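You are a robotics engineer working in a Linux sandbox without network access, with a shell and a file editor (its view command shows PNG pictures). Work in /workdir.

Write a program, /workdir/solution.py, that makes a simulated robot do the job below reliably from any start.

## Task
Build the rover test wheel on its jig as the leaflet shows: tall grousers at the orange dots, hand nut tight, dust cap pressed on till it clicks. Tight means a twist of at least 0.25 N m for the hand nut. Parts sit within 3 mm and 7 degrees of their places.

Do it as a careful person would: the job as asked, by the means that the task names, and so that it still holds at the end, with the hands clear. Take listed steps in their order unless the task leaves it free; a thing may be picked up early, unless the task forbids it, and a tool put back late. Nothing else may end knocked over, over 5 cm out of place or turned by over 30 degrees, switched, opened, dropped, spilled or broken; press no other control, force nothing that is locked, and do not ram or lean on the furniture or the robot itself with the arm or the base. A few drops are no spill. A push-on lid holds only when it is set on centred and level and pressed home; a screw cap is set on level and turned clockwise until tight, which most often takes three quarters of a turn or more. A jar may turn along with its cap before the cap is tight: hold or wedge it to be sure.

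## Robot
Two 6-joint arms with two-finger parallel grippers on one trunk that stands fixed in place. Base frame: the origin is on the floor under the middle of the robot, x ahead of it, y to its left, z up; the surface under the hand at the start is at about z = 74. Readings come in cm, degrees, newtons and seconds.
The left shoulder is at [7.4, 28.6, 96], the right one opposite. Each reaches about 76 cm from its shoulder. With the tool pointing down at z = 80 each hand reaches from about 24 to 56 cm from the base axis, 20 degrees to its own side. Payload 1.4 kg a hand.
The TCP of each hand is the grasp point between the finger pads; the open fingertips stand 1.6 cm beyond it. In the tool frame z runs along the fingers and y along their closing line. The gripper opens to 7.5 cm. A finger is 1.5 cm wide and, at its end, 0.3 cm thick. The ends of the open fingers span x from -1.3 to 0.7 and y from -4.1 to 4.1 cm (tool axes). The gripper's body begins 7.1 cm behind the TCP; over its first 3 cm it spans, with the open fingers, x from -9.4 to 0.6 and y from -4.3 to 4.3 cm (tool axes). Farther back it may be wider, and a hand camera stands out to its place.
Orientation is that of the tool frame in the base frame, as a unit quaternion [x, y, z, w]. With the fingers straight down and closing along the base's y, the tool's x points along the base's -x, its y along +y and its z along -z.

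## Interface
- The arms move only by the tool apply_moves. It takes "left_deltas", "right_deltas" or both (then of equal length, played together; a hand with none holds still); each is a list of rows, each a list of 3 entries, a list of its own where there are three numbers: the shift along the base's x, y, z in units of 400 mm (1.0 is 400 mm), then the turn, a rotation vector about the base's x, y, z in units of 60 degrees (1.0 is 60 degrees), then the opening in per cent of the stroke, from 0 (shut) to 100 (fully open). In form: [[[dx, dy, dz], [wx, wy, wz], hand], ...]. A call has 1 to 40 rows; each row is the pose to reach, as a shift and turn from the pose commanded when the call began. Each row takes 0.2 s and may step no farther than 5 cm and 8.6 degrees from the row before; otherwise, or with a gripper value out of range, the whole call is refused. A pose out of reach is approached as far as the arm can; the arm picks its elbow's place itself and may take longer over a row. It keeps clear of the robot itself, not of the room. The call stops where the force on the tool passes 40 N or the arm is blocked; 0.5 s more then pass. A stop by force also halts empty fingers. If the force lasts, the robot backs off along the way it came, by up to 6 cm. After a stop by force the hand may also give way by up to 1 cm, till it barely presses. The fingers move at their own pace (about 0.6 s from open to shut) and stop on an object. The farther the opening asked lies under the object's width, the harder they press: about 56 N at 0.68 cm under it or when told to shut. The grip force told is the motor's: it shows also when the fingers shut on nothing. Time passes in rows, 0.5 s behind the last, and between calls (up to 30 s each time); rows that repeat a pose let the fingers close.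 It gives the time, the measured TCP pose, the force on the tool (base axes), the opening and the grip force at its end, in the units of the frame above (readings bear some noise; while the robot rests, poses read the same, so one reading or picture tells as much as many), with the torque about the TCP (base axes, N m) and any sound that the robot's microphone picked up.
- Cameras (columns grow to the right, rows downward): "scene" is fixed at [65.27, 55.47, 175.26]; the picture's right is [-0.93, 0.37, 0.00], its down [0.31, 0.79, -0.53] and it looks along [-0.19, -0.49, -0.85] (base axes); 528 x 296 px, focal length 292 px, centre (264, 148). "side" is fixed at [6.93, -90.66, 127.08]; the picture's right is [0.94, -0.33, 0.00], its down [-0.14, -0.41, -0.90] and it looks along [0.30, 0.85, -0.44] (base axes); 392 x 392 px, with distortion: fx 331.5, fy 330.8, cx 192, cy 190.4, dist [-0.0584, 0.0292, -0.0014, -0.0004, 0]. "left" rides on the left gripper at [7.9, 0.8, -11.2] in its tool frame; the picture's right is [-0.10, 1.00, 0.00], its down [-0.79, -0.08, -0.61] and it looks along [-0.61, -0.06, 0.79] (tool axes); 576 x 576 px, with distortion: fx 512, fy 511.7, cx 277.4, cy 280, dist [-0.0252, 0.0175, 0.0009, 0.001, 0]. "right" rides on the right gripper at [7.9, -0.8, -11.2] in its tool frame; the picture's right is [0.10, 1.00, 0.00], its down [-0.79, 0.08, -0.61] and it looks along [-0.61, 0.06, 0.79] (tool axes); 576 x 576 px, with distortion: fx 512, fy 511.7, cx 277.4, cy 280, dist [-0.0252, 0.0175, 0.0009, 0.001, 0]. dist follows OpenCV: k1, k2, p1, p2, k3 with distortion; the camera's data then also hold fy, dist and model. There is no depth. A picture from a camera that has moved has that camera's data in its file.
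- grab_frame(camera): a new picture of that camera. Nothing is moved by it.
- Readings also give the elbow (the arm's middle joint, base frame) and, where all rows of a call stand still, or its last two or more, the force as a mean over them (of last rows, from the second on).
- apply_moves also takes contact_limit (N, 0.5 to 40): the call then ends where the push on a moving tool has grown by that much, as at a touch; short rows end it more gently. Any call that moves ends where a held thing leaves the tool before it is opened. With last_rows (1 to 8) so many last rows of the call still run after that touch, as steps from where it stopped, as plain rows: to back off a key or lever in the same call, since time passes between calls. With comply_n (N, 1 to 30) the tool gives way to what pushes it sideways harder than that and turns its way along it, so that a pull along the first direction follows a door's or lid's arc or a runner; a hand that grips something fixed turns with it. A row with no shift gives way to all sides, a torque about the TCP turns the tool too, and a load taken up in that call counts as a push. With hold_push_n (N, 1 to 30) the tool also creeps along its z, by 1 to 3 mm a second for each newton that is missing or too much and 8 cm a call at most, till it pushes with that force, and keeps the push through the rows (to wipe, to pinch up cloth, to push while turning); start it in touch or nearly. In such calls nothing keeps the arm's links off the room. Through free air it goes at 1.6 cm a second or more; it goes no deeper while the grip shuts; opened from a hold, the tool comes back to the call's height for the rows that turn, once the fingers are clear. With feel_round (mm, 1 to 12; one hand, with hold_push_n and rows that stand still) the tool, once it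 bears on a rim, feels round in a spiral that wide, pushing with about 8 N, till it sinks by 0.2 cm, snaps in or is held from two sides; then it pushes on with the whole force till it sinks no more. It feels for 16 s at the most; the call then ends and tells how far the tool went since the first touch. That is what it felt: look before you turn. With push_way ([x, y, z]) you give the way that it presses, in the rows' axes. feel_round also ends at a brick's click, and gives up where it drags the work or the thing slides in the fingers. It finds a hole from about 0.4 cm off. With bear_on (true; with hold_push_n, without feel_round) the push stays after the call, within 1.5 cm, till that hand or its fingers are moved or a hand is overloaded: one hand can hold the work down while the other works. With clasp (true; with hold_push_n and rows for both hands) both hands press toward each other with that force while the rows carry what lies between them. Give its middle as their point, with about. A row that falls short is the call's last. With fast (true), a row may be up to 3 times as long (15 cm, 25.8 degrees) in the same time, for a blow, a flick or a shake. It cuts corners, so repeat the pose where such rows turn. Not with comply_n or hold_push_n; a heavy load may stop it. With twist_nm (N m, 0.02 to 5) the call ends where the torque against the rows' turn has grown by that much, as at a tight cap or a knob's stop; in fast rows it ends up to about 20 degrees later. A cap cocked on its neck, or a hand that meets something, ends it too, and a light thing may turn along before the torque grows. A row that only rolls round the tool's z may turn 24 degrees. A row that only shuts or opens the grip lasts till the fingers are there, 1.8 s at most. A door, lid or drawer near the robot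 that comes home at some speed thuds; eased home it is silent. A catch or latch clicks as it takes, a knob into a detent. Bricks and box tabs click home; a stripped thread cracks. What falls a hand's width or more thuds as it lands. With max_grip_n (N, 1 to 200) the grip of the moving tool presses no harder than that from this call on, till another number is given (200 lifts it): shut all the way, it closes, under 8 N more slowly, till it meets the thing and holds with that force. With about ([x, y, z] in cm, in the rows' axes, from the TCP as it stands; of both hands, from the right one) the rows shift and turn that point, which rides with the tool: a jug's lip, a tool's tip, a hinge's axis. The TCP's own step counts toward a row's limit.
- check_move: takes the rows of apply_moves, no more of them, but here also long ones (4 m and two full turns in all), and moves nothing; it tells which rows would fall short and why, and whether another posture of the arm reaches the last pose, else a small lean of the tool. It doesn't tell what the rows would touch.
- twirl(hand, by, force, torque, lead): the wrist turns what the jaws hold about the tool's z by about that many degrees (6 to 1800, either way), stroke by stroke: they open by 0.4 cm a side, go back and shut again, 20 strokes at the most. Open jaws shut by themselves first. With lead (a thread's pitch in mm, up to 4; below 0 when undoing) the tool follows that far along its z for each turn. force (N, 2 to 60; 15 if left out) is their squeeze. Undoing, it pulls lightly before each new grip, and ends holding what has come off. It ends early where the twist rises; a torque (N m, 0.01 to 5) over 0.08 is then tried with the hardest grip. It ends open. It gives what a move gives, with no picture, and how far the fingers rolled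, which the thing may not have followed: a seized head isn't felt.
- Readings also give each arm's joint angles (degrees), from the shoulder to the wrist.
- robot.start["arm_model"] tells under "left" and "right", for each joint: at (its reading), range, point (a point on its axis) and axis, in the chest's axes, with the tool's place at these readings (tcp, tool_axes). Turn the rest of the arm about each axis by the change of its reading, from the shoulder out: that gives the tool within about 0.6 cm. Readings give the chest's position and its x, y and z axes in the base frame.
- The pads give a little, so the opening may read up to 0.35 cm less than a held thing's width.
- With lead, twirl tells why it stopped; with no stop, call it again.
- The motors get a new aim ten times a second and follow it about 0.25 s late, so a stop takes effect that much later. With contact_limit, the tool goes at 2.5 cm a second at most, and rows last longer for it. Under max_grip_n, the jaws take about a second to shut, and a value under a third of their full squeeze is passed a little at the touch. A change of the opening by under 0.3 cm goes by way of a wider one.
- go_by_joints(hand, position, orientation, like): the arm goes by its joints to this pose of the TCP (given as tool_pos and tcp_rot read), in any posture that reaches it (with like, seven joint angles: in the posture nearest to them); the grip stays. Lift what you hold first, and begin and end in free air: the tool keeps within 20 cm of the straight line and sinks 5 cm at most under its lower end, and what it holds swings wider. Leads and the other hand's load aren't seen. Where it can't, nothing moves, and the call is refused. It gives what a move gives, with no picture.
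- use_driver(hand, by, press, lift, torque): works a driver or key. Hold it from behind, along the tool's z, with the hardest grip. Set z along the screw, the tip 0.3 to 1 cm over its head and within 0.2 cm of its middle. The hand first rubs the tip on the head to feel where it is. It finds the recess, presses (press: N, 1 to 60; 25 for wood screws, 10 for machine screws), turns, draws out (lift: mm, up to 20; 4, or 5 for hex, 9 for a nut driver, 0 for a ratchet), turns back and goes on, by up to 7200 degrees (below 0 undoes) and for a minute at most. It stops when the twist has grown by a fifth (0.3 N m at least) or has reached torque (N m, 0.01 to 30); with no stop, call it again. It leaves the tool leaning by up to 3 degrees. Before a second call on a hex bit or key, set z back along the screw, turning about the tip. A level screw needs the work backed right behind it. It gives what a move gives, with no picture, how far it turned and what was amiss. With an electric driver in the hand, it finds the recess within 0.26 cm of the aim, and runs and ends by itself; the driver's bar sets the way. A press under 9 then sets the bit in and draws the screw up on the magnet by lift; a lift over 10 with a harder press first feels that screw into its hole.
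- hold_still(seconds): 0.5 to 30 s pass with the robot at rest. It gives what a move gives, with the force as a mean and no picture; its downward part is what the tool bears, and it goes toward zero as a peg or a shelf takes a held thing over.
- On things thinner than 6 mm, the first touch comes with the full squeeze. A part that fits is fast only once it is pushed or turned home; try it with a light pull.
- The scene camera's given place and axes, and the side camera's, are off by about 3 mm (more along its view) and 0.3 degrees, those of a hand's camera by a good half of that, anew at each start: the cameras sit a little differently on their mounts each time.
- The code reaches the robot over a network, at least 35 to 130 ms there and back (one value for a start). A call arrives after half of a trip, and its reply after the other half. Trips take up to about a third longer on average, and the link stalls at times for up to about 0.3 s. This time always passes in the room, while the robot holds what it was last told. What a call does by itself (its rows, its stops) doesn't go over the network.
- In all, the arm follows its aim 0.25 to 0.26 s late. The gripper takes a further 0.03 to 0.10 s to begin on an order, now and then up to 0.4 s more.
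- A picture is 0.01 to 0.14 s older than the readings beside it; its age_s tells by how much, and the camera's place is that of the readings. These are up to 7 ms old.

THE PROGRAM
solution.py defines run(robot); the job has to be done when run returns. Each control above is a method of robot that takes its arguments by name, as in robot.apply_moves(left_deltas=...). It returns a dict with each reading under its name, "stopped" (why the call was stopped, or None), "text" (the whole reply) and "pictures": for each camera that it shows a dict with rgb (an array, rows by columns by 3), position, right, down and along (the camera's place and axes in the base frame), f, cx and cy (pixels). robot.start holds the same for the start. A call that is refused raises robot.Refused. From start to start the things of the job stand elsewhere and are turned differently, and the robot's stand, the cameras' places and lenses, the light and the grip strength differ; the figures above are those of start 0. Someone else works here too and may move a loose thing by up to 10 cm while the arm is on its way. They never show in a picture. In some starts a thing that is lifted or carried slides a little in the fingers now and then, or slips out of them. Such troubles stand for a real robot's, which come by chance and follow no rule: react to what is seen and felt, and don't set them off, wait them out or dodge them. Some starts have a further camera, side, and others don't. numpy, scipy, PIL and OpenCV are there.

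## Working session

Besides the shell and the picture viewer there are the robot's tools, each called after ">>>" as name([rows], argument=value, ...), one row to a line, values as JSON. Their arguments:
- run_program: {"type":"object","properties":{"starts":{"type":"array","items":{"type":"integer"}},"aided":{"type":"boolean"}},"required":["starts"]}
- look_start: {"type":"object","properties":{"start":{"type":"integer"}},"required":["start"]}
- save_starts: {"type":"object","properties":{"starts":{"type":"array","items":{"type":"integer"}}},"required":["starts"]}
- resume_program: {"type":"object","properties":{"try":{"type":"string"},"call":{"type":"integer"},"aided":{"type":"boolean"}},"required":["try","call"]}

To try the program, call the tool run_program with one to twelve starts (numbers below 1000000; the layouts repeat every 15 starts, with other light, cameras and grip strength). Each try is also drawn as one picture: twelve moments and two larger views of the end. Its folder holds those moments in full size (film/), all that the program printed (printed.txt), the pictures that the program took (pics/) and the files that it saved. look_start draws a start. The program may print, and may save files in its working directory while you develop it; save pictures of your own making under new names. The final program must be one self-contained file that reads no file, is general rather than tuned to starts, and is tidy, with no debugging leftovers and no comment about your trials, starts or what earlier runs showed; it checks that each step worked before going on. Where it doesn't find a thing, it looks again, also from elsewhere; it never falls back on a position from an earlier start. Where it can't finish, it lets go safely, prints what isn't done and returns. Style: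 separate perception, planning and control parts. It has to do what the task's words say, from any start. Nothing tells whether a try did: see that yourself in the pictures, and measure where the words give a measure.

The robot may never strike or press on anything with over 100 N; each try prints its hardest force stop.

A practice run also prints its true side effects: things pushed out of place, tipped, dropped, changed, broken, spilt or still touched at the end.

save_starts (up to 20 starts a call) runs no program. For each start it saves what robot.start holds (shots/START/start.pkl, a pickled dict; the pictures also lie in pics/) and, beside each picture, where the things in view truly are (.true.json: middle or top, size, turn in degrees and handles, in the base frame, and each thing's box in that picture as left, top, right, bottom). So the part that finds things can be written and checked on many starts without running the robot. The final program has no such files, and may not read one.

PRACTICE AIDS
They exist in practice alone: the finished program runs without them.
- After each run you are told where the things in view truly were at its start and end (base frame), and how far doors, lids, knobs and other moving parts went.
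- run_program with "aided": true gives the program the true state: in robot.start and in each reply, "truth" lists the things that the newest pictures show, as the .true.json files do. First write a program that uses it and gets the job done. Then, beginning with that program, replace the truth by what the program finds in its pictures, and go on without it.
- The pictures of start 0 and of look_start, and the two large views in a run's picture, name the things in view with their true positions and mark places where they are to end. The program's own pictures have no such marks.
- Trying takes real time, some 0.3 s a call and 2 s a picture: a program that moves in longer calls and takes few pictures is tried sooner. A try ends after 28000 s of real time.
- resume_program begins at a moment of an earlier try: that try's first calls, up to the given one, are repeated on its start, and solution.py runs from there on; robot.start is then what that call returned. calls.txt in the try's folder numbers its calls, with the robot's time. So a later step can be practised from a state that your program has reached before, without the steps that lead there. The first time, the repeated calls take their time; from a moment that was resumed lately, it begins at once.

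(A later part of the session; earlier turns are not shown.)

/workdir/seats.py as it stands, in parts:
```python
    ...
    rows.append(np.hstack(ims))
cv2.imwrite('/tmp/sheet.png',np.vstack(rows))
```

>>> run_program(starts=[135,136,137,138,139,140,141,142,143,147,148,149], aided=false)

```text
start 135: the program ran to its end; ended at 921 s after 436 calls; force stops 0; side effects: none; picture: runs/028_start135/film.png
truly, at the start (base frame, cm): hub spacer middle [29.5, -0.6, 75.8], turned -131.0 degrees; wheel drum middle [46.6, 38.4, 78.0], turned -111.0 degrees; tall grouser middle [26.5, 8.8, 77.8], turned -94.0 degrees; short grouser middle [32.4, -12.1, 77.8], turned 113.0 degrees; tall grouser middle [35.7, 17.1, 77.8], turned 169.0 degrees; short grouser middle [32.6, -19.2, 77.8], turned -139.0 degrees; tall grouser middle [23.0, 22.8, 76.8], turned 69.0 degrees; short grouser middle [29.7, -22.8, 77.8], turned -180.0 degrees; tall grouser middle [31.6, 25.6, 77.8], turned -67.0 degrees; short grouser middle [24.0, -26.2, 77.8], turned -171.0 degrees; tall grouser middle [32.3, 33.1, 77.8], turned -7.0 degrees; short grouser middle [32.9, -37.7, 77.8], turned -88.0 degrees; wheel cover middle [47.0, -36.3, 75.8], turned -90.0 degrees; thick washer middle [53.0, -20.3, 76.3], turned -90.0 degrees; hand nut middle [41.3, -20.1, 75.9], turned 11.0 degrees; dust cap middle [38.0, 11.7, 75.8], turned 94.0 degrees
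truly, at the end (base frame, cm): hub spacer middle [45.5, -1.7, 79.8], turned -162.0 degrees; wheel drum middle [45.5, -1.8, 80.6], turned -164.0 degrees; tall grouser middle [48.2, -10.8, 80.7], turned -74.0 degrees; short grouser middle [53.0, 3.3, 80.7], turned 34.0 degrees; tall grouser middle [48.7, 7.1, 80.7], turned 70.0 degrees; short grouser middle [36.5, -1.5, 80.7], turned 178.0 degrees; tall grouser middle [38.1, 4.0, 80.7], turned 142.0 degrees; short grouser middle [43.0, 6.9, 80.7], turned 106.0 degrees; tall grouser middle [55.0, -2.0, 80.7], turned -2.0 degrees; short grouser middle [42.6, -10.3, 80.7], turned -108.0 degrees; tall grouser middle [37.8, -7.2, 80.7], turned -146.0 degrees; short grouser middle [52.7, -7.3, 80.7], turned -38.0 degrees; wheel cover middle [45.5, -1.8, 84.4], turned -19.0 degrees; thick washer middle [45.4, -1.7, 85.4], turned -65.0 degrees; hand nut middle [45.5, -1.8, 86.7], turned -48.0 degrees; dust cap middle [45.5, -1.8, 88.7], turned 96.0 degrees
The wheel is built: the hand nut bore 0.66 N m and the dust cap clicked.

start 136: the program ran to its end; ended at 944 s after 451 calls; force stops 0; side effects: none; picture: runs/028_start136/film.png
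truly, at the start (base frame, cm): hub spacer middle [65.1, 22.5, 75.8], turned 98.0 degrees; wheel drum middle [49.8, 50.8, 78.0], turned 166.0 degrees; tall grouser middle [32.8, 19.5, 76.8], turned -86.0 degrees; short grouser middle [36.4, -2.8, 77.8], turned -18.0 degrees; tall grouser middle [39.2, 23.7, 77.8], turned -180.0 degrees; short grouser middle [37.6, -7.9, 77.8], turned 101.0 degrees; tall grouser middle [45.1, 25.8, 77.8], turned -75.0 degrees; short grouser middle [39.7, -12.8, 77.8], turned -180.0 degrees; tall grouser middle [43.8, 33.0, 77.8], turned -116.0 degrees; short grouser middle [31.0, -21.5, 74.5], turned -70.0 degrees; tall grouser middle [34.7, 45.5, 77.8], turned -90.0 degrees; short grouser middle [40.6, -27.6, 77.8], turned 23.0 degrees; wheel cover middle [53.3, -33.7, 75.8], turned 99.0 degrees; thick washer middle [63.0, -10.3, 76.3], turned -90.0 degrees; hand nut middle [56.1, -14.8, 75.9], turned 18.0 degrees; dust cap middle [51.0, 22.7, 75.8], turned 172.0 degrees
truly, at the end (base frame, cm): hub spacer middle [55.5, 8.3, 79.8], turned 68.0 degrees; wheel drum middle [55.5, 8.2, 80.6], turned 125.0 degrees; tall grouser middle [65.0, 8.0, 80.7], turned -1.0 degrees; short grouser middle [62.9, 13.4, 80.7], turned 36.0 degrees; tall grouser middle [58.6, 17.2, 80.7], turned 71.0 degrees; short grouser middle [52.9, 16.9, 80.8], turned 107.0 degrees; tall grouser middle [58.3, -0.8, 80.7], turned -72.0 degrees; short grouser middle [52.5, -0.3, 80.7], turned -110.0 degrees; tall grouser middle [48.0, 13.9, 80.7], turned 143.0 degrees; short grouser middle [59.3, 13.0, 79.1], turned 154.0 degrees; tall grouser middle [47.7, 2.8, 80.7], turned -145.0 degrees; short grouser middle [46.5, 8.4, 80.7], turned 179.0 degrees; wheel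 cover middle [53.3, -33.7, 75.8], turned 99.0 degrees; thick washer middle [63.0, -10.3, 76.3], turned -90.0 degrees; hand nut middle [56.1, -14.8, 75.9], turned 18.0 degrees; dust cap middle [51.0, 22.7, 75.8], turned 172.0 degrees
Stopped: no short grouser is to be found.
Not done: 1 x short grouser not fitted; 1 x wheel cover not fitted; 1 x washer not fitted; 1 x hand nut not fitted; 1 x dust cap not fitted; the hand nut is not tight.

start 137: the program ran to its end; ended at 971 s after 459 calls; force stops 0; side effects: none; picture: runs/028_start137/film.png
truly, at the start (base frame, cm): hub spacer middle [62.8, 8.4, 75.8], turned 105.0 degrees; wheel drum middle [54.7, 32.1, 78.0], turned 92.0 degrees; tall grouser middle [41.0, -2.5, 77.8], turned -68.0 degrees; short grouser middle [41.5, -9.8, 77.8], turned 28.0 degrees; tall grouser middle [35.1, 3.9, 77.8], turned 90.0 degrees; short grouser middle [46.9, -24.2, 77.8], turned 25.0 degrees; tall grouser middle [47.0, 10.2, 77.8], turned -31.0 degrees; short grouser middle [43.8, -28.3, 77.8], turned -111.0 degrees; tall grouser middle [47.0, 18.0, 77.8], turned -57.0 degrees; short grouser middle [34.4, -30.4, 77.8], turned -61.0 degrees; tall grouser middle [37.2, 23.9, 77.8], turned 85.0 degrees; short grouser middle [33.8, -38.9, 77.8], turned 163.0 degrees; wheel cover middle [57.5, -46.2, 75.8], turned -24.0 degrees; thick washer middle [63.0, -25.3, 76.3], turned -90.0 degrees; hand nut middle [53.4, -24.0, 75.9], turned 162.0 degrees; dust cap middle [52.2, 16.7, 75.8], turned 107.0 degrees
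truly, at the end (base frame, cm): hub spacer middle [55.5, -6.7, 79.8], turned 120.0 degrees; wheel drum middle [55.5, -6.8, 80.6], turned 53.0 degrees; tall grouser middle [58.2, -15.8, 80.7], turned -73.0 degrees; short grouser middle [62.9, -1.7, 80.7], turned 35.0 degrees; tall grouser middle [48.0, -1.1, 80.7], turned 143.0 degrees; short grouser middle [52.9, 1.8, 80.7], turned 107.0 degrees; tall grouser middle [58.6, 2.1, 80.7], turned 71.0 degrees; short grouser middle [62.7, -12.2, 80.7], turned -37.0 degrees; tall grouser middle [47.7, -12.2, 80.7], turned -145.0 degrees; short grouser middle [52.5, -15.3, 80.7], turned -109.0 degrees; tall grouser middle [64.9, -7.0, 80.7], turned -1.0 degrees; short grouser middle [46.5, -6.6, 80.7], turned 179.0 degrees; wheel cover middle [55.5, -6.8, 84.4], turned -20.0 degrees; thick washer middle [55.5, -6.7, 85.4], turned -81.0 degrees; hand nut middle [55.5, -6.8, 86.7], turned 77.0 degrees; dust cap middle [55.5, -6.8, 88.7], turned 135.0 degrees
The wheel is built: the hand nut bore 0.57 N m and the dust cap clicked.

start 138: the program ran to its end; ended at 1018 s after 453 calls; force stops 0; side effects: none; picture: runs/028_start138/film.png
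truly, at the start (base frame, cm): hub spacer middle [30.5, -3.4, 75.8], turned -103.0 degrees; wheel drum middle [42.0, 36.3, 78.0], turned 2.0 degrees; tall grouser middle [27.9, 5.2, 77.8], turned -136.0 degrees; short grouser middle [20.7, -18.0, 74.5], turned -89.0 degrees; tall grouser middle [32.8, 11.9, 77.8], turned 62.0 degrees; short grouser middle [20.7, -28.9, 74.5], turned -44.0 degrees; tall grouser middle [26.7, 13.7, 77.8], turned -29.0 degrees; short grouser middle [24.5, -32.0, 77.8], turned -69.0 degrees; tall grouser middle [35.1, 19.8, 77.8], turned 39.0 degrees; short grouser middle [22.5, -36.7, 76.8], turned 45.0 degrees; tall grouser middle [26.5, 27.5, 77.8], turned 57.0 degrees; short grouser middle [29.2, -42.6, 77.8], turned 176.0 degrees; wheel cover middle [44.7, -40.7, 75.8], turned 169.0 degrees; thick washer middle [53.0, -25.3, 76.3], turned -90.0 degrees; hand nut middle [37.1, -24.0, 75.9], turned 164.0 degrees; dust cap middle [39.9, 14.5, 75.8], turned 24.0 degrees
truly, at the end (base frame, cm): hub spacer middle [45.6, -6.8, 79.8], turned -90.0 degrees; wheel drum middle [45.5, -6.8, 80.6], turned -19.0 degrees; tall grouser middle [37.8, -12.2, 80.7], turned -145.0 degrees; short grouser middle [52.9, -1.6, 80.7], turned 34.0 degrees; tall grouser middle [55.0, -6.9, 80.7], turned -1.0 degrees; short grouser middle [42.9, 1.8, 80.7], turned 107.0 degrees; tall grouser middle [48.3, -15.8, 80.7], turned -73.0 degrees; short grouser middle [42.6, -15.3, 80.7], turned -109.0 degrees; tall grouser middle [48.6, 2.1, 80.7], turned 71.0 degrees; short grouser middle [36.5, -6.6, 80.7], turned 179.0 degrees; tall grouser middle [38.0, -1.1, 80.7], turned 143.0 degrees; short grouser middle [52.7, -12.3, 80.7], turned -37.0 degrees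; wheel cover middle [45.5, -6.8, 84.4], turned -163.0 degrees; thick washer middle [45.4, -6.7, 85.5], turned -63.0 degrees; hand nut middle [45.5, -6.8, 86.7], turned 113.0 degrees; dust cap middle [45.5, -6.8, 88.7], turned 8.0 degrees
The wheel is built: the hand nut bore 0.57 N m and the dust cap clicked.

start 139: the program ran to its end; ended at 904 s after 426 calls; force stops 0; side effects: none; picture: runs/028_start139/film.png
truly, at the start (base frame, cm): hub spacer middle [53.5, 18.9, 75.8], turned 67.0 degrees; wheel drum middle [41.3, 40.9, 78.0], turned 179.0 degrees; tall grouser middle [24.6, 7.4, 77.8], turned -51.0 degrees; short grouser middle [27.7, -5.3, 77.8], turned 20.0 degrees; tall grouser middle [25.9, 14.4, 77.8], turned -48.0 degrees; short grouser middle [25.2, -9.7, 77.8], turned 84.0 degrees; tall grouser middle [33.2, 20.9, 77.8], turned -7.0 degrees; short grouser middle [28.5, -21.6, 77.8], turned -79.0 degrees; tall grouser middle [28.5, 22.5, 77.8], turned -5.0 degrees; short grouser middle [37.5, -24.8, 77.8], turned -1.0 degrees; tall grouser middle [29.3, 38.4, 77.8], turned 103.0 degrees; short grouser middle [26.8, -37.5, 77.8], turned 100.0 degrees; wheel cover middle [43.0, -46.2, 75.8], turned -27.0 degrees; thick washer middle [53.0, -20.3, 76.3], turned -90.0 degrees; hand nut middle [38.9, -17.5, 75.9], turned -31.0 degrees; dust cap middle [43.5, 14.0, 75.8], turned -154.0 degrees
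truly, at the end (base frame, cm): hub spacer middle [45.5, -1.7, 79.8], turned 22.0 degrees; wheel drum middle [45.5, -1.8, 80.6], turned 125.0 degrees; tall grouser middle [37.8, -7.2, 80.7], turned -145.0 degrees; short grouser middle [52.9, 3.4, 80.7], turned 35.0 degrees; tall grouser middle [37.9, 3.9, 80.7], turned 143.0 degrees; short grouser middle [42.9, 6.8, 80.7], turned 107.0 degrees; tall grouser middle [48.2, -10.8, 80.7], turned -73.0 degrees; short grouser middle [42.6, -10.3, 80.7], turned -109.0 degrees; tall grouser middle [48.5, 7.2, 80.7], turned 71.0 degrees; short grouser middle [52.7, -7.2, 80.7], turned -37.0 degrees; tall grouser middle [54.9, -1.9, 80.7], turned -1.0 degrees; short grouser middle [36.5, -1.6, 80.7], turned 179.0 degrees; wheel cover middle [45.5, -1.8, 84.4], turned 52.0 degrees; thick washer middle [45.5, -1.7, 85.5], turned -51.0 degrees; hand nut middle [45.5, -1.8, 86.7], turned -65.0 degrees; dust cap middle [45.5, -1.8, 88.7], turned 174.0 degrees
The wheel is built: the hand nut bore 0.56 N m and the dust cap clicked.

start 140: the program ran to its end; ended at 931 s after 434 calls; force stops 0; side effects: none; picture: runs/028_start140/film.png
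truly, at the start (base frame, cm): hub spacer middle [29.7, 35.5, 75.8], turned -125.0 degrees; wheel drum middle [50.1, 39.4, 78.0], turned 10.0 degrees; tall grouser middle [34.1, 1.4, 77.8], turned -105.0 degrees; short grouser middle [33.9, -6.7, 77.8], turned 44.0 degrees; tall grouser middle [33.4, 14.7, 77.8], turned -125.0 degrees; short grouser middle [38.1, -16.6, 77.8], turned 113.0 degrees; tall grouser middle [25.4, 21.5, 75.5], turned 151.0 degrees; short grouser middle [32.3, -20.3, 77.8], turned 171.0 degrees; tall grouser middle [38.8, 20.7, 77.8], turned 155.0 degrees; short grouser middle [32.1, -25.8, 77.8], turned -139.0 degrees; tall grouser middle [30.6, 26.5, 77.8], turned -168.0 degrees; short grouser middle [32.3, -38.5, 77.8], turned -34.0 degrees; wheel cover middle [49.9, -38.1, 75.8], turned -54.0 degrees; thick washer middle [58.0, -20.3, 76.3], turned -90.0 degrees; hand nut middle [48.8, -17.6, 75.9], turned 24.0 degrees; dust cap middle [40.9, 16.3, 75.8], turned 15.0 degrees
truly, at the end (base frame, cm): hub spacer middle [50.6, -1.7, 79.8], turned 145.0 degrees; wheel drum middle [50.5, -1.8, 80.6], turned -20.0 degrees; tall grouser middle [53.0, -10.9, 80.7], turned -74.0 degrees; short grouser middle [58.0, 3.2, 80.7], turned 34.0 degrees; short grouser middle [48.1, 6.9, 80.7], turned 106.0 degrees; tall grouser middle [60.0, -2.2, 80.7], turned -2.0 degrees; short grouser middle [41.5, -1.4, 80.7], turned 178.0 degrees; tall grouser middle [53.8, 7.1, 80.7], turned 70.0 degrees; short grouser middle [57.6, -7.4, 80.7], turned -38.0 degrees; tall grouser middle [43.1, 4.1, 80.7], turned 142.0 degrees; short grouser middle [47.4, -10.2, 80.7], turned -110.0 degrees; wheel cover middle [50.5, -1.8, 84.4], turned -20.0 degrees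; thick washer middle [50.4, -1.7, 85.4], turned -80.0 degrees; hand nut middle [50.5, -1.8, 86.7], turned -61.0 degrees; dust cap middle [50.5, -1.8, 88.7], turned -2.0 degrees
The wheel is built: the hand nut bore 0.58 N m and the dust cap clicked.

start 141: the program ran to its end; ended at 883 s after 416 calls; force stops 0; side effects: none; picture: runs/028_start141/film.png
truly, at the start (base frame, cm): hub spacer middle [30.1, 40.7, 75.8], turned 11.0 degrees; wheel drum middle [47.0, 37.7, 78.0], turned -90.0 degrees; tall grouser middle [27.7, 11.7, 77.8], turned -1.0 degrees; short grouser middle [31.0, -4.4, 77.8], turned 8.0 degrees; tall grouser middle [35.4, 22.1, 77.8], turned 31.0 degrees; short grouser middle [29.2, -10.8, 77.8], turned -12.0 degrees; tall grouser middle [24.6, 24.2, 77.8], turned -113.0 degrees; short grouser middle [38.3, -17.8, 77.8], turned 114.0 degrees; tall grouser middle [34.8, 33.1, 77.8], turned -140.0 degrees; short grouser middle [34.7, -23.7, 77.8], turned -115.0 degrees; tall grouser middle [29.2, 35.2, 77.8], turned -180.0 degrees; short grouser middle [29.8, -26.6, 77.8], turned -134.0 degrees; wheel cover middle [45.2, -40.2, 75.8], turned -37.0 degrees; thick washer middle [53.0, -15.3, 76.3], turned -90.0 degrees; hand nut middle [46.4, -19.5, 75.9], turned 143.0 degrees; dust cap middle [41.1, 18.0, 75.8], turned 179.0 degrees
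truly, at the end (base frame, cm): hub spacer middle [45.5, 3.3, 79.8], turned -77.0 degrees; wheel drum middle [45.5, 3.2, 80.6], turned -164.0 degrees; tall grouser middle [48.0, -5.9, 80.7], turned -74.0 degrees; short grouser middle [53.0, 8.3, 80.7], turned 34.0 degrees; tall grouser middle [54.9, 2.9, 80.7], turned -2.0 degrees; short grouser middle [43.0, 11.9, 80.7], turned 106.0 degrees; tall grouser middle [38.1, 9.1, 80.7], turned 142.0 degrees; short grouser middle [36.5, 3.6, 80.7], turned 178.0 degrees; tall grouser middle [37.6, -2.0, 80.7], turned -146.0 degrees; short grouser middle [52.6, -2.4, 80.7], turned -38.0 degrees; tall grouser middle [48.8, 12.1, 80.7], turned 70.0 degrees; short grouser middle [42.4, -5.2, 80.7], turned -110.0 degrees; wheel cover middle [45.5, 3.2, 84.4], turned -20.0 degrees; thick washer middle [45.4, 3.3, 85.4], turned -65.0 degrees; hand nut middle [45.5, 3.2, 86.7], turned 93.0 degrees; dust cap middle [45.5, 3.2, 88.7], turned 145.0 degrees
The wheel is built: the hand nut bore 0.63 N m and the dust cap clicked.

start 142: the program ran to its end; ended at 1067 s after 518 calls; force stops 0; side effects: none; picture: runs/028_start142/film.png
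truly, at the start (base frame, cm): hub spacer middle [57.2, 24.4, 75.8], turned 74.0 degrees; wheel drum middle [52.0, 42.7, 78.0], turned -90.0 degrees; tall grouser middle [44.7, 21.3, 77.8], turned -128.0 degrees; short grouser middle [26.2, 1.8, 74.5], turned 49.0 degrees; tall grouser middle [31.9, 24.6, 77.8], turned -1.0 degrees; short grouser middle [32.9, -3.9, 77.8], turned 129.0 degrees; tall grouser middle [39.9, 29.1, 77.8], turned 121.0 degrees; short grouser middle [39.0, -17.3, 77.8], turned -73.0 degrees; tall grouser middle [29.6, 33.5, 77.8], turned -59.0 degrees; short grouser middle [31.4, -21.3, 77.8], turned -16.0 degrees; tall grouser middle [36.4, 43.3, 77.8], turned -24.0 degrees; short grouser middle [38.6, -28.0, 77.8], turned 14.0 degrees; wheel cover middle [53.3, -29.6, 75.8], turned -75.0 degrees; thick washer middle [58.0, -10.3, 76.3], turned -90.0 degrees; hand nut middle [46.4, -11.9, 75.9], turned -24.0 degrees; dust cap middle [48.9, 26.4, 75.8], turned 177.0 degrees
truly, at the end (base frame, cm): hub spacer middle [50.5, 8.3, 79.8], turned 45.0 degrees; wheel drum middle [50.5, 8.2, 80.6], turned -163.0 degrees; tall grouser middle [42.9, 13.9, 80.7], turned 143.0 degrees; short grouser middle [57.7, 2.9, 80.7], turned -37.0 degrees; tall grouser middle [53.3, -0.8, 80.7], turned -73.0 degrees; short grouser middle [47.8, 16.9, 80.7], turned 107.0 degrees; tall grouser middle [53.5, 17.2, 80.7], turned 71.0 degrees; short grouser middle [47.6, -0.3, 80.7], turned -109.0 degrees; tall grouser middle [42.8, 2.7, 80.7], turned -145.0 degrees; short grouser middle [57.9, 13.5, 80.7], turned 35.0 degrees; tall grouser middle [59.9, 8.2, 80.7], turned -1.0 degrees; short grouser middle [41.5, 8.3, 80.7], turned 180.0 degrees; wheel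 cover middle [50.5, 8.2, 84.4], turned -19.0 degrees; thick washer middle [50.4, 8.2, 85.4], turned -64.0 degrees; hand nut middle [50.5, 8.2, 86.7], turned -107.0 degrees; dust cap middle [50.5, 8.2, 88.7], turned 150.0 degrees
The wheel is built: the hand nut bore 0.58 N m and the dust cap clicked.

start 143: the program ran to its end; ended at 611 s after 259 calls; force stops 0; side effects: none; picture: runs/028_start143/film.png
truly, at the start (base frame, cm): hub spacer middle [40.3, 12.5, 75.8], turned 145.0 degrees; wheel drum middle [43.0, 34.8, 78.0], turned 175.0 degrees; tall grouser middle [20.9, 3.8, 74.5], turned 93.0 degrees; short grouser middle [29.7, -7.3, 77.8], turned 152.0 degrees; tall grouser middle [25.7, 11.6, 77.8], turned -18.0 degrees; short grouser middle [30.9, -15.2, 77.8], turned 149.0 degrees; tall grouser middle [35.1, 21.7, 77.8], turned -89.0 degrees; short grouser middle [22.6, -24.2, 76.8], turned -167.0 degrees; tall grouser middle [22.7, 26.7, 76.8], turned 70.0 degrees; short grouser middle [29.7, -28.3, 77.8], turned -180.0 degrees; tall grouser middle [24.9, 35.0, 77.8], turned 85.0 degrees; short grouser middle [22.3, -30.5, 76.8], turned 89.0 degrees; wheel cover middle [39.5, -42.6, 75.8], turned -15.0 degrees; thick washer middle [53.0, -20.3, 76.3], turned -90.0 degrees; hand nut middle [38.2, -22.1, 75.9], turned 138.0 degrees; dust cap middle [42.8, 20.6, 75.8], turned -38.0 degrees
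truly, at the end (base frame, cm): hub spacer middle [45.5, -1.7, 79.8], turned 130.0 degrees; wheel drum middle [45.5, -1.7, 80.6], turned 126.0 degrees; tall grouser middle [38.6, 14.1, 77.8], turned 0.0 degrees; short grouser middle [40.4, 32.0, 75.5], turned -100.0 degrees; tall grouser middle [48.4, -10.8, 80.7], turned -72.0 degrees; short grouser middle [38.4, -15.0, 77.8], turned 120.0 degrees; tall grouser middle [37.9, -7.3, 80.7], turned -144.0 degrees; short grouser middle [22.6, -24.2, 76.8], turned -167.0 degrees; tall grouser middle [37.9, 3.9, 80.8], turned 144.0 degrees; short grouser middle [29.7, -28.3, 77.8], turned -180.0 degrees; tall grouser middle [48.5, 7.2, 80.7], turned 72.0 degrees; short grouser middle [22.3, -30.5, 76.8], turned 89.0 degrees; wheel cover middle [39.5, -42.6, 75.8], turned -15.0 degrees; thick washer middle [53.0, -20.3, 76.3], turned -90.0 degrees; hand nut middle [38.2, -22.1, 75.9], turned 138.0 degrees; dust cap middle [42.8, 20.6, 75.8], turned -38.0 degrees
Stopped: the tall grouser does not get to its place.
Not done: 1 x tall grouser not fitted; 5 x short grouser not fitted; 1 x wheel cover not fitted; 1 x washer not fitted; 1 x hand nut not fitted; 1 x dust cap not fitted; the hand nut is not tight.

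start 147: the program ran to its end; ended at 955 s after 445 calls; force stops 0; side effects: none; picture: runs/028_start147/film.png
truly, at the start (base frame, cm): hub spacer middle [38.4, 22.1, 75.8], turned 83.0 degrees; wheel drum middle [53.7, 38.3, 78.0], turned -90.0 degrees; tall grouser middle [31.5, 11.0, 77.8], turned -49.0 degrees; short grouser middle [35.7, 0.5, 77.8], turned -160.0 degrees; tall grouser middle [32.4, 23.9, 77.8], turned -50.0 degrees; short grouser middle [30.8, -15.8, 77.8], turned 130.0 degrees; tall grouser middle [39.1, 27.7, 77.8], turned 13.0 degrees; short grouser middle [29.9, -20.6, 77.8], turned -172.0 degrees; tall grouser middle [37.2, 32.2, 77.8], turned 9.0 degrees; short grouser middle [27.1, -25.3, 76.8], turned -179.0 degrees; tall grouser middle [40.4, 36.9, 77.8], turned 93.0 degrees; short grouser middle [31.7, -28.3, 77.8], turned -169.0 degrees; wheel cover middle [53.0, -36.5, 75.8], turned -160.0 degrees; thick washer middle [58.0, -15.3, 76.3], turned -90.0 degrees; hand nut middle [44.3, -16.8, 75.9], turned -4.0 degrees; dust cap middle [48.9, 24.2, 75.8], turned 55.0 degrees
truly, at the end (base frame, cm): hub spacer middle [50.5, 3.3, 79.8], turned -177.0 degrees; wheel drum middle [50.5, 3.2, 80.6], turned -164.0 degrees; tall grouser middle [53.1, -5.9, 80.7], turned -74.0 degrees; short grouser middle [41.5, 3.5, 80.7], turned 178.0 degrees; tall grouser middle [42.7, -2.0, 80.7], turned -146.0 degrees; short grouser middle [48.0, 11.9, 80.7], turned 106.0 degrees; tall grouser middle [43.1, 9.1, 80.7], turned 142.0 degrees; short grouser middle [47.4, -5.2, 80.7], turned -110.0 degrees; tall grouser middle [60.0, 2.9, 80.7], turned -2.0 degrees; short grouser middle [58.0, 8.3, 80.7], turned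 34.0 degrees; tall grouser middle [53.8, 12.1, 80.7], turned 70.0 degrees; short grouser middle [57.6, -2.3, 80.7], turned -37.0 degrees; wheel cover middle [50.5, 3.2, 84.4], turned -92.0 degrees; thick washer middle [50.5, 3.3, 85.4], turned -65.0 degrees; hand nut middle [50.5, 3.2, 86.7], turned -65.0 degrees; dust cap middle [50.5, 3.2, 88.7], turned 40.0 degrees
The wheel is built: the hand nut bore 0.64 N m and the dust cap clicked.

start 148: the program ran to its end; ended at 987 s after 461 calls; force stops 0; side effects: none; picture: runs/028_start148/film.png
truly, at the start (base frame, cm): hub spacer middle [56.7, 12.3, 75.8], turned -92.0 degrees; wheel drum middle [52.0, 32.7, 78.0], turned -90.0 degrees; tall grouser middle [40.5, 11.6, 77.8], turned 54.0 degrees; short grouser middle [30.1, -8.7, 77.8], turned -47.0 degrees; tall grouser middle [33.8, 15.1, 77.8], turned 55.0 degrees; short grouser middle [44.8, -17.4, 77.8], turned -14.0 degrees; tall grouser middle [45.2, 20.6, 77.8], turned 174.0 degrees; short grouser middle [41.6, -21.2, 77.8], turned -51.0 degrees; tall grouser middle [38.6, 23.8, 77.8], turned 27.0 degrees; short grouser middle [25.3, -32.3, 75.0], turned -145.0 degrees; tall grouser middle [30.4, 28.9, 77.8], turned 150.0 degrees; short grouser middle [32.5, -32.7, 77.8], turned -5.0 degrees; wheel cover middle [48.2, -36.6, 75.8], turned -78.0 degrees; thick washer middle [58.0, -20.3, 76.3], turned -90.0 degrees; hand nut middle [49.5, -20.3, 75.9], turned 90.0 degrees; dust cap middle [48.4, 15.2, 75.8], turned 102.0 degrees
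truly, at the end (base frame, cm): hub spacer middle [50.6, -1.7, 79.8], turned -111.0 degrees; wheel drum middle [50.5, -1.8, 80.6], turned -163.0 degrees; tall grouser middle [53.6, 7.2, 80.7], turned 71.0 degrees; short grouser middle [47.9, 6.8, 80.7], turned 108.0 degrees; tall grouser middle [60.0, -1.9, 80.7], turned -1.0 degrees; short grouser middle [47.6, -10.3, 80.7], turned -109.0 degrees; tall grouser middle [42.8, -7.2, 80.7], turned -145.0 degrees; tall grouser middle [53.4, -10.8, 80.7], turned -73.0 degrees; short grouser middle [57.9, 3.4, 80.7], turned 36.0 degrees; tall grouser middle [43.0, 3.9, 80.7], turned 143.0 degrees; short grouser middle [41.5, -1.7, 80.7], turned 179.0 degrees; wheel cover middle [50.5, -1.7, 84.4], turned -19.0 degrees; thick washer middle [50.4, -1.7, 85.4], turned -66.0 degrees; hand nut middle [50.5, -1.8, 86.7], turned 15.0 degrees; dust cap middle [50.5, -1.8, 88.7], turned 86.0 degrees
The wheel is built: the hand nut bore 0.56 N m and the dust cap clicked.

start 149: the program ran to its end; ended at 873 s after 414 calls; force stops 0; side effects: none; picture: runs/028_start149/film.png
truly, at the start (base frame, cm): hub spacer middle [51.5, 32.1, 75.8], turned 85.0 degrees; wheel drum middle [47.0, 47.7, 78.0], turned -90.0 degrees; tall grouser middle [27.5, 22.1, 77.8], turned -9.0 degrees; short grouser middle [29.1, 8.0, 77.8], turned -147.0 degrees; tall grouser middle [33.5, 31.3, 77.8], turned -74.0 degrees; short grouser middle [39.5, -1.4, 77.8], turned 14.0 degrees; tall grouser middle [29.2, 34.2, 77.8], turned 180.0 degrees; short grouser middle [36.9, -6.0, 77.8], turned 23.0 degrees; tall grouser middle [27.0, 38.5, 77.8], turned -70.0 degrees; short grouser middle [27.4, -10.1, 77.8],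 turned -100.0 degrees; tall grouser middle [26.2, 46.6, 77.8], turned -90.0 degrees; short grouser middle [34.5, -20.6, 77.8], turned -31.0 degrees; wheel cover middle [47.0, -21.3, 75.8], turned -90.0 degrees; thick washer middle [53.0, -5.3, 76.3], turned -90.0 degrees; hand nut middle [47.2, -5.3, 75.9], turned 92.0 degrees; dust cap middle [41.5, 31.2, 75.8], turned 90.0 degrees
truly, at the end (base frame, cm): hub spacer middle [45.6, 13.3, 79.8], turned 69.0 degrees; wheel drum middle [45.5, 13.2, 80.6], turned -162.0 degrees; tall grouser middle [55.0, 13.2, 80.7], turned 0.0 degrees; short grouser middle [42.8, 4.6, 80.7], turned -108.0 degrees; tall grouser middle [48.4, 4.2, 80.7], turned -72.0 degrees; short grouser middle [42.8, 21.8, 80.7], turned 108.0 degrees; tall grouser middle [48.4, 22.2, 80.7], turned 72.0 degrees; short grouser middle [52.8, 18.4, 80.7], turned 36.0 degrees; tall grouser middle [37.9, 7.7, 80.7], turned -144.0 degrees; tall grouser middle [37.9, 18.7, 80.7], turned 144.0 degrees; short grouser middle [52.8, 7.9, 80.7], turned -36.0 degrees; wheel cover middle [45.5, 13.2, 84.4], turned -20.0 degrees; thick washer middle [45.5, 13.3, 85.5], turned -95.0 degrees; hand nut middle [45.5, 13.2, 86.7], turned 35.0 degrees; dust cap middle [45.5, 13.2, 88.7], turned 71.0 degrees; wheel jig middle [45.5, 13.2, 81.9], turned -90.0 degrees
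The wheel is built: the hand nut bore 0.57 N m and the dust cap clicked.
```

```bash
cd /workdir && diff -rq src /tmp/src_028; cmp solution.py /tmp/solution_028_clean.py; ls runs/028_start136 runs/028_start143; sed -n 27,47p dev.py | cut -c1-220; cat devtail.py | head -40 | cut -c1-200
```

```text
runs/028_start136:
calls.txt
film
film.png
pics
printed.txt
solution.py

runs/028_start143:
calls.txt
film
film.png
pics
printed.txt
solution.py
class Done(BaseException): pass
class Replay:
    """plays a recorded run back"""
    class Refused(Exception): pass
    def __init__(s,run,upto=10**9):
        s.start,s.log=pickle.load(open(f'/workdir/runs/{run}/log.pkl','rb')); s.k=0; s.upto=upto
        s.pics=[f for f in sorted(glob.glob(f'/workdir/runs/{run}/pics/*.png'),key=lambda f:int(f.split('/')[-1].split('_')[0])) if not f.split('/')[-1].startswith('000_')]; s.p=0
    def __getattr__(s,name):
        def call(**kw):
            import cv2,copy
            if s.k>=min(len(s.log),s.upto): raise Done()
            n,k,r=s.log[s.k]
            if n!=name: print('replay diverges at',s.k,n,name); raise Done()
            s.k+=1; r=copy.deepcopy(r)
            for c,p in r['pictures'].items():
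                assert c in s.pics[s.p]; p['rgb']=cv2.imread(s.pics[s.p])[:,:,::-1].copy(); s.p+=1
            return r
        return call
def load_dev(g,main=None):
    s=source().replace('def run(robot):','def main(robot):' if main is None else 'def _run(robot):')+('\n'+open(main).read() if main else '')+open('/workdir/devtail.py').read()
    open('/tmp/_all.py','w').write(s); g['ECHO']=True; exec(compile(s,'/tmp/_all.py','exec'),g)


# ---------------------------------------------------------------- development only
import pickle, time, traceback
np.set_printoptions(precision=2, suppress=True, linewidth=170)
LOG = []
def note(*a):
    s = ' '.join(f'{x:.2f}' if isinstance(x, float) else str(x) for x in a)
    s = f'[{len(LOG)} t{LOG[-1][2].get("time", 0) if LOG else 0:.0f} cpu{time.process_time():.0f}] ' + s
    if globals().get('ECHO'): print(s)
    else: open('notes.txt', 'a').write(s + '\n')
class Logged:
    def __init__(s, robot):
        s.robot, s.start, s.Refused, s.t = robot, robot.start, robot.Refused, 0
    def __getattr__(s, name):
        def call(**kw):
            r = getattr(s.robot, name)(**kw); s.t = r.get('time', s.t)
            slim = dict(r, time=s.t, pictures={c: {k: v for k, v in p.items() if k != 'rgb'} for c, p in r.get('pictures', {}).items()})
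            LOG.append((name, kw, slim))
            if r.get('stopped') or 'out of reach' in r['text']: note('STOP', r.get('stopped'), [l for l in r['text'].split('\n') if 'out of reach' in l][:1])
            snd = [l for l in r['text'].split('\n') if any(w in l for w in ('sound', 'heard', 'click', 'thud', 'crack'))]
            if snd: note('SOUND', snd)
            return r
        return call
def truly(job, arm, goal):
    T = job.link.readings.get('truth')
    if not T: return
    sh = arm.held.shape; mine = transform(arm.tool @ arm.held.pose, [sh.middle])[0]; want = transform(goal, [sh.middle])[0]
    t = [t for t in T if sh.name in t['name']]
    if not t: return
    t = min(t, key=lambda t: norm(mine - t['centre'])); j = job.bench.jig.pose[:3, 3]
    hub = np.array([min((45.5, 50.5, 55.5), key=lambda x: abs(x - j[0])), min((-6.8, -1.8, 3.2, 8.2), key=lambda y: abs(y - j[1])), 75])
    rel = (t['centre'] - hub) - (mine - j)
    if sh in GROUSERS:
        d = [t for t in T if t['name'] == 'wheel drum']
        if not d: return
        a = d[0]['yaw'] + 18; a += 36 * round(wrap(math.degrees(math.atan2(*(want - j)[1::-1])) - a) / 36)
        rel = (t['centre'] - transform(shift(*d[0]['centre'][:2], 75) @ turn(Z, a), [(7.975 + sh.middle[0], 0, want[2] - 75)])[0]) - (mine - want)
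    note('  TRUE-mine', goal[:3, :3].T @ rel, 'z', t['centre'][2], 'tilt', t['tilt'], 'cam', unit(goal[:3, :3].T @ (mine - (arm.tool @ arm.camera)[:3, 3])))
SNAPS = {}
```

View /workdir/runs/028_start143/film.png

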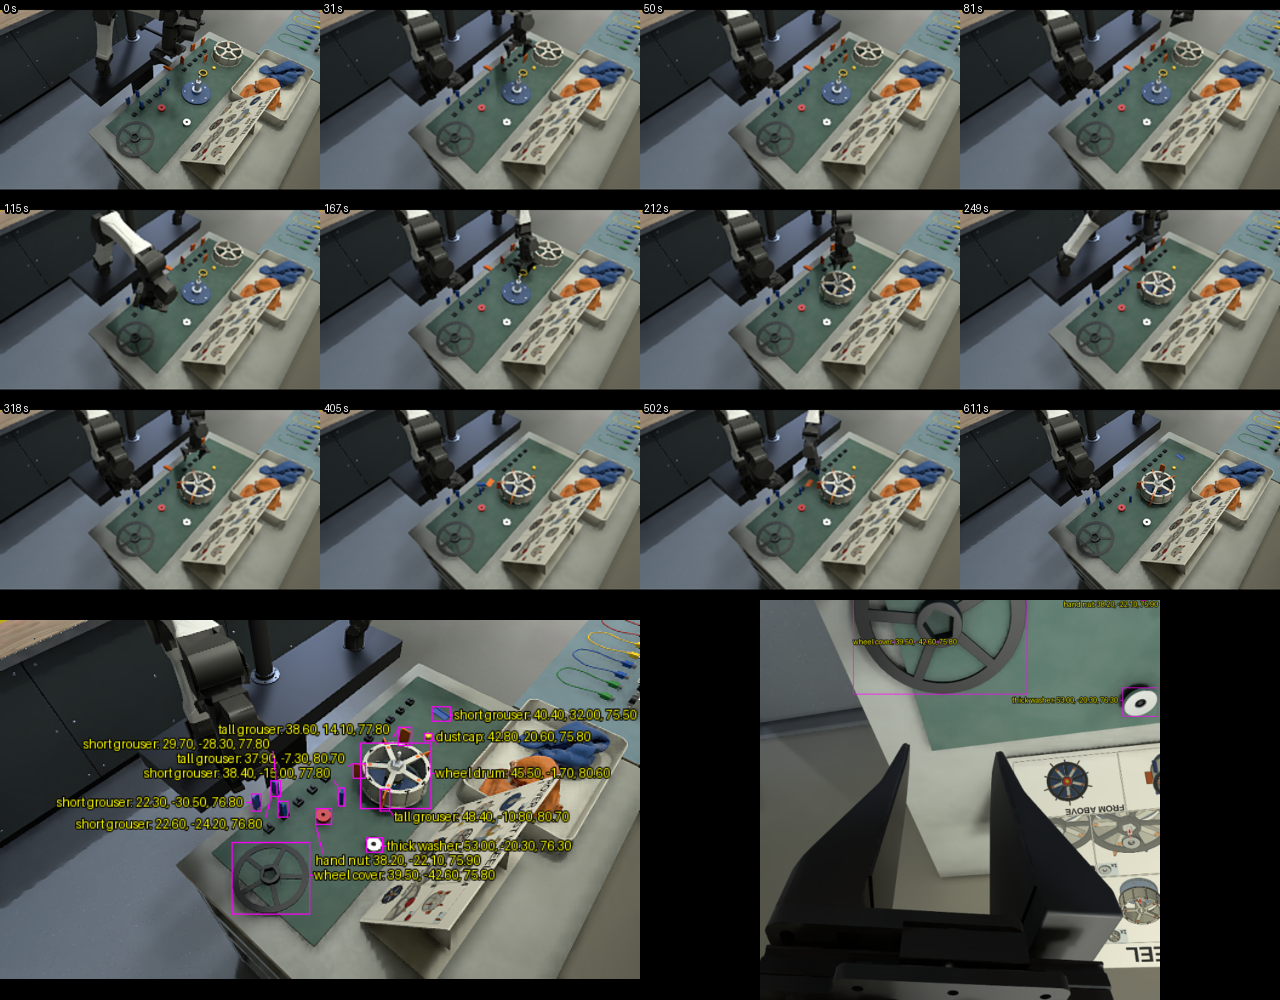

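View /workdir/runs/028_start136/film.png

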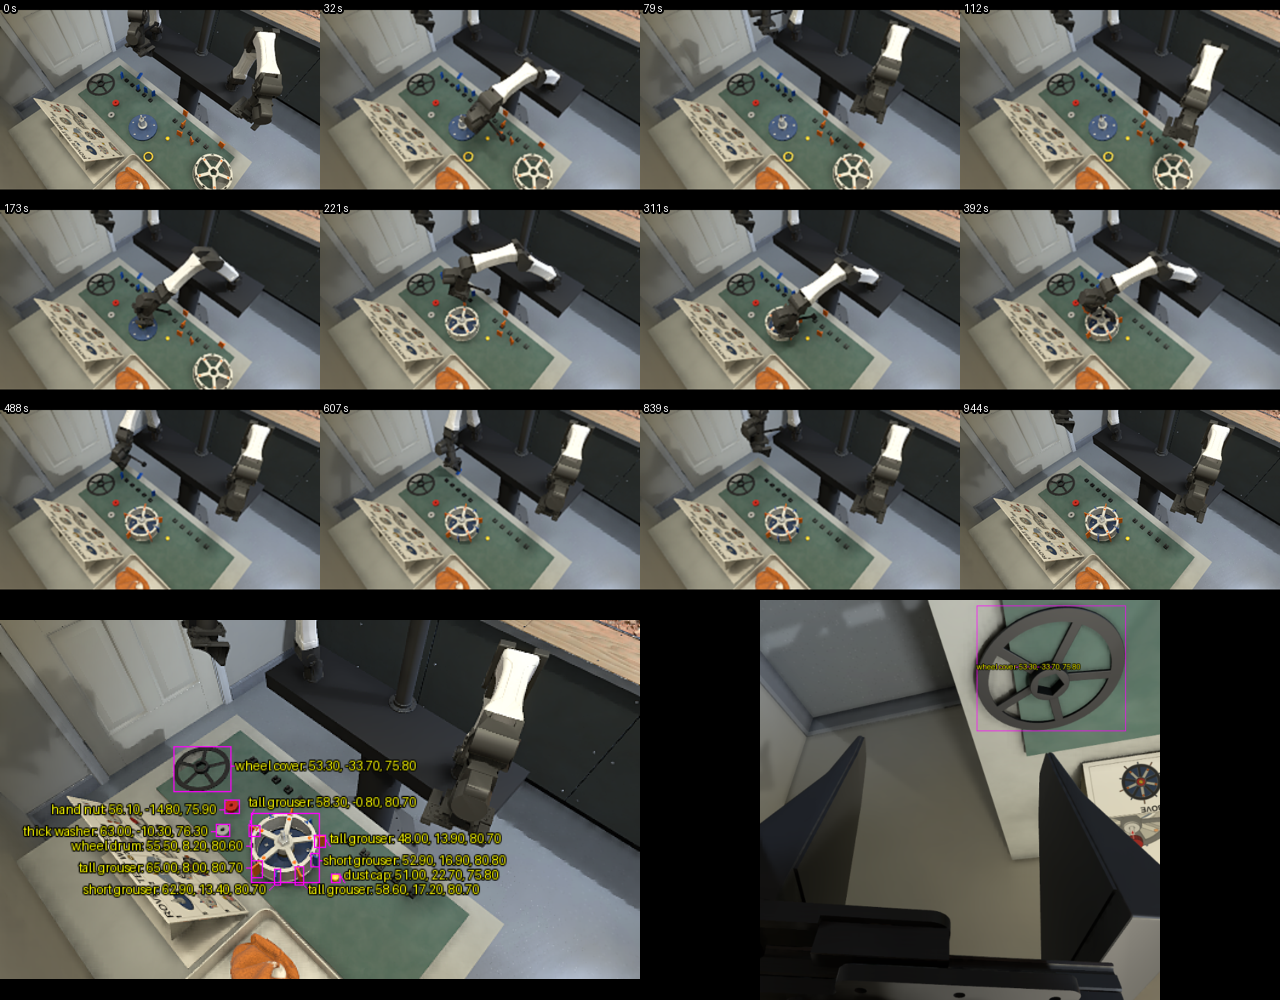

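```bash
cd /workdir && cat > pics.py <<'E'
# pics.py RUN k0 k1 [size] : contact sheet of the pictures of a run (by picture number)
import sys,glob,cv2,numpy as np
run,k0,k1=sys.argv[1],int(sys.argv[2]),int(sys.argv[3]); n=int(sys.argv[4]) if len(sys.argv)>4 else 260
fs=[f for f in sorted(glob.glob(f'runs/{run}/pics/*.png')) if k0<=int(f.split('/')[-1][:3])<=k1]; ims=[]
for f in fs:
    im=cv2.resize(cv2.imread(f),(n,n),interpolation=cv2.INTER_AREA); cv2.putText(im,f.split('/')[-1][:5],(3,16),0,.55,(0,255,255),2); ims.append(im)
c=1560//n
while len(ims)%c: ims.append(ims[0]*0)
cv2.imwrite('/tmp/sheet.png',np.vstack([np.hstack(ims[i:i+c]) for i in range(0,len(ims),c)])); print(len(fs))
E
ls runs/028_start136/pics/*.png | tail -n 60 | xargs -n1 basename | tr '\n' ' '; echo; ls runs/028_start143/pics/*.png | tail -n 50 | xargs -n1 basename | tr '\n' ' '; tail -n 3 runs/028_start143/calls.txt
```

```text
362_left.png 364_left.png 366_left.png 368_left.png 371_right.png 373_right.png 376_right.png 379_left.png 381_left.png 383_left.png 385_left.png 387_left.png 389_left.png 393_right.png 395_right.png 397_right.png 399_right.png 401_right.png 403_right.png 405_right.png 408_left.png 410_left.png 413_left.png 415_left.png 417_left.png 419_left.png 421_left.png 424_right.png 426_right.png 428_right.png 432_left.png 434_left.png 436_left.png 438_left.png 440_left.png 442_left.png 445_right.png 447_right.png 449_right.png 452_right.png 455_left.png 457_left.png 459_left.png 461_left.png 463_left.png 465_left.png 468_right.png 470_right.png 473_right.png 475_right.png 477_right.png 479_right.png 482_left.png 484_left.png 486_left.png 488_left.png 490_left.png 492_left.png 494_left.png 498_right.png 
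086_left.png 089_left.png 094_left.png 097_left.png 099_left.png 107_left.png 109_left.png 115_left.png 117_left.png 119_left.png 126_left.png 130_right.png 135_right.png 137_right.png 140_right.png 147_right.png 151_left.png 156_left.png 159_left.png 161_left.png 169_left.png 172_left.png 174_left.png 179_left.png 182_left.png 184_left.png 189_left.png 191_left.png 197_left.png 199_left.png 207_right.png 212_right.png 217_right.png 221_left.png 227_right.png 231_right.png 235_right.png 239_left.png 244_left.png 247_left.png 253_left.png 258_left.png 260_left.png 268_right.png 273_right.png 276_right.png 283_left.png 285_left.png 291_left.png 293_left.png 257 604.5 s apply_moves
258 605.7 s apply_moves
259 610.5 s apply_moves
```

```bash
cd /workdir && python pics.py 028_start143 126 293 222 && cp /tmp/sheet.png /tmp/s143.png; ls runs/028_start136/pics/*.png | xargs -n1 basename | awk -F_ '$1>=225 && $1<=362' | tr '\n' ' '
```

```text
40
226_left.png 229_right.png 233_left.png 238_left.png 240_left.png 242_left.png 252_left.png 254_left.png 260_left.png 262_left.png 264_left.png 269_left.png 272_right.png 278_right.png 280_right.png 282_right.png 287_right.png 290_right.png 295_right.png 297_right.png 303_right.png 307_left.png 312_left.png 314_left.png 316_left.png 325_left.png 327_left.png 333_left.png 336_right.png 342_right.png 344_right.png 351_left.png 356_left.png 362_left.png 
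```

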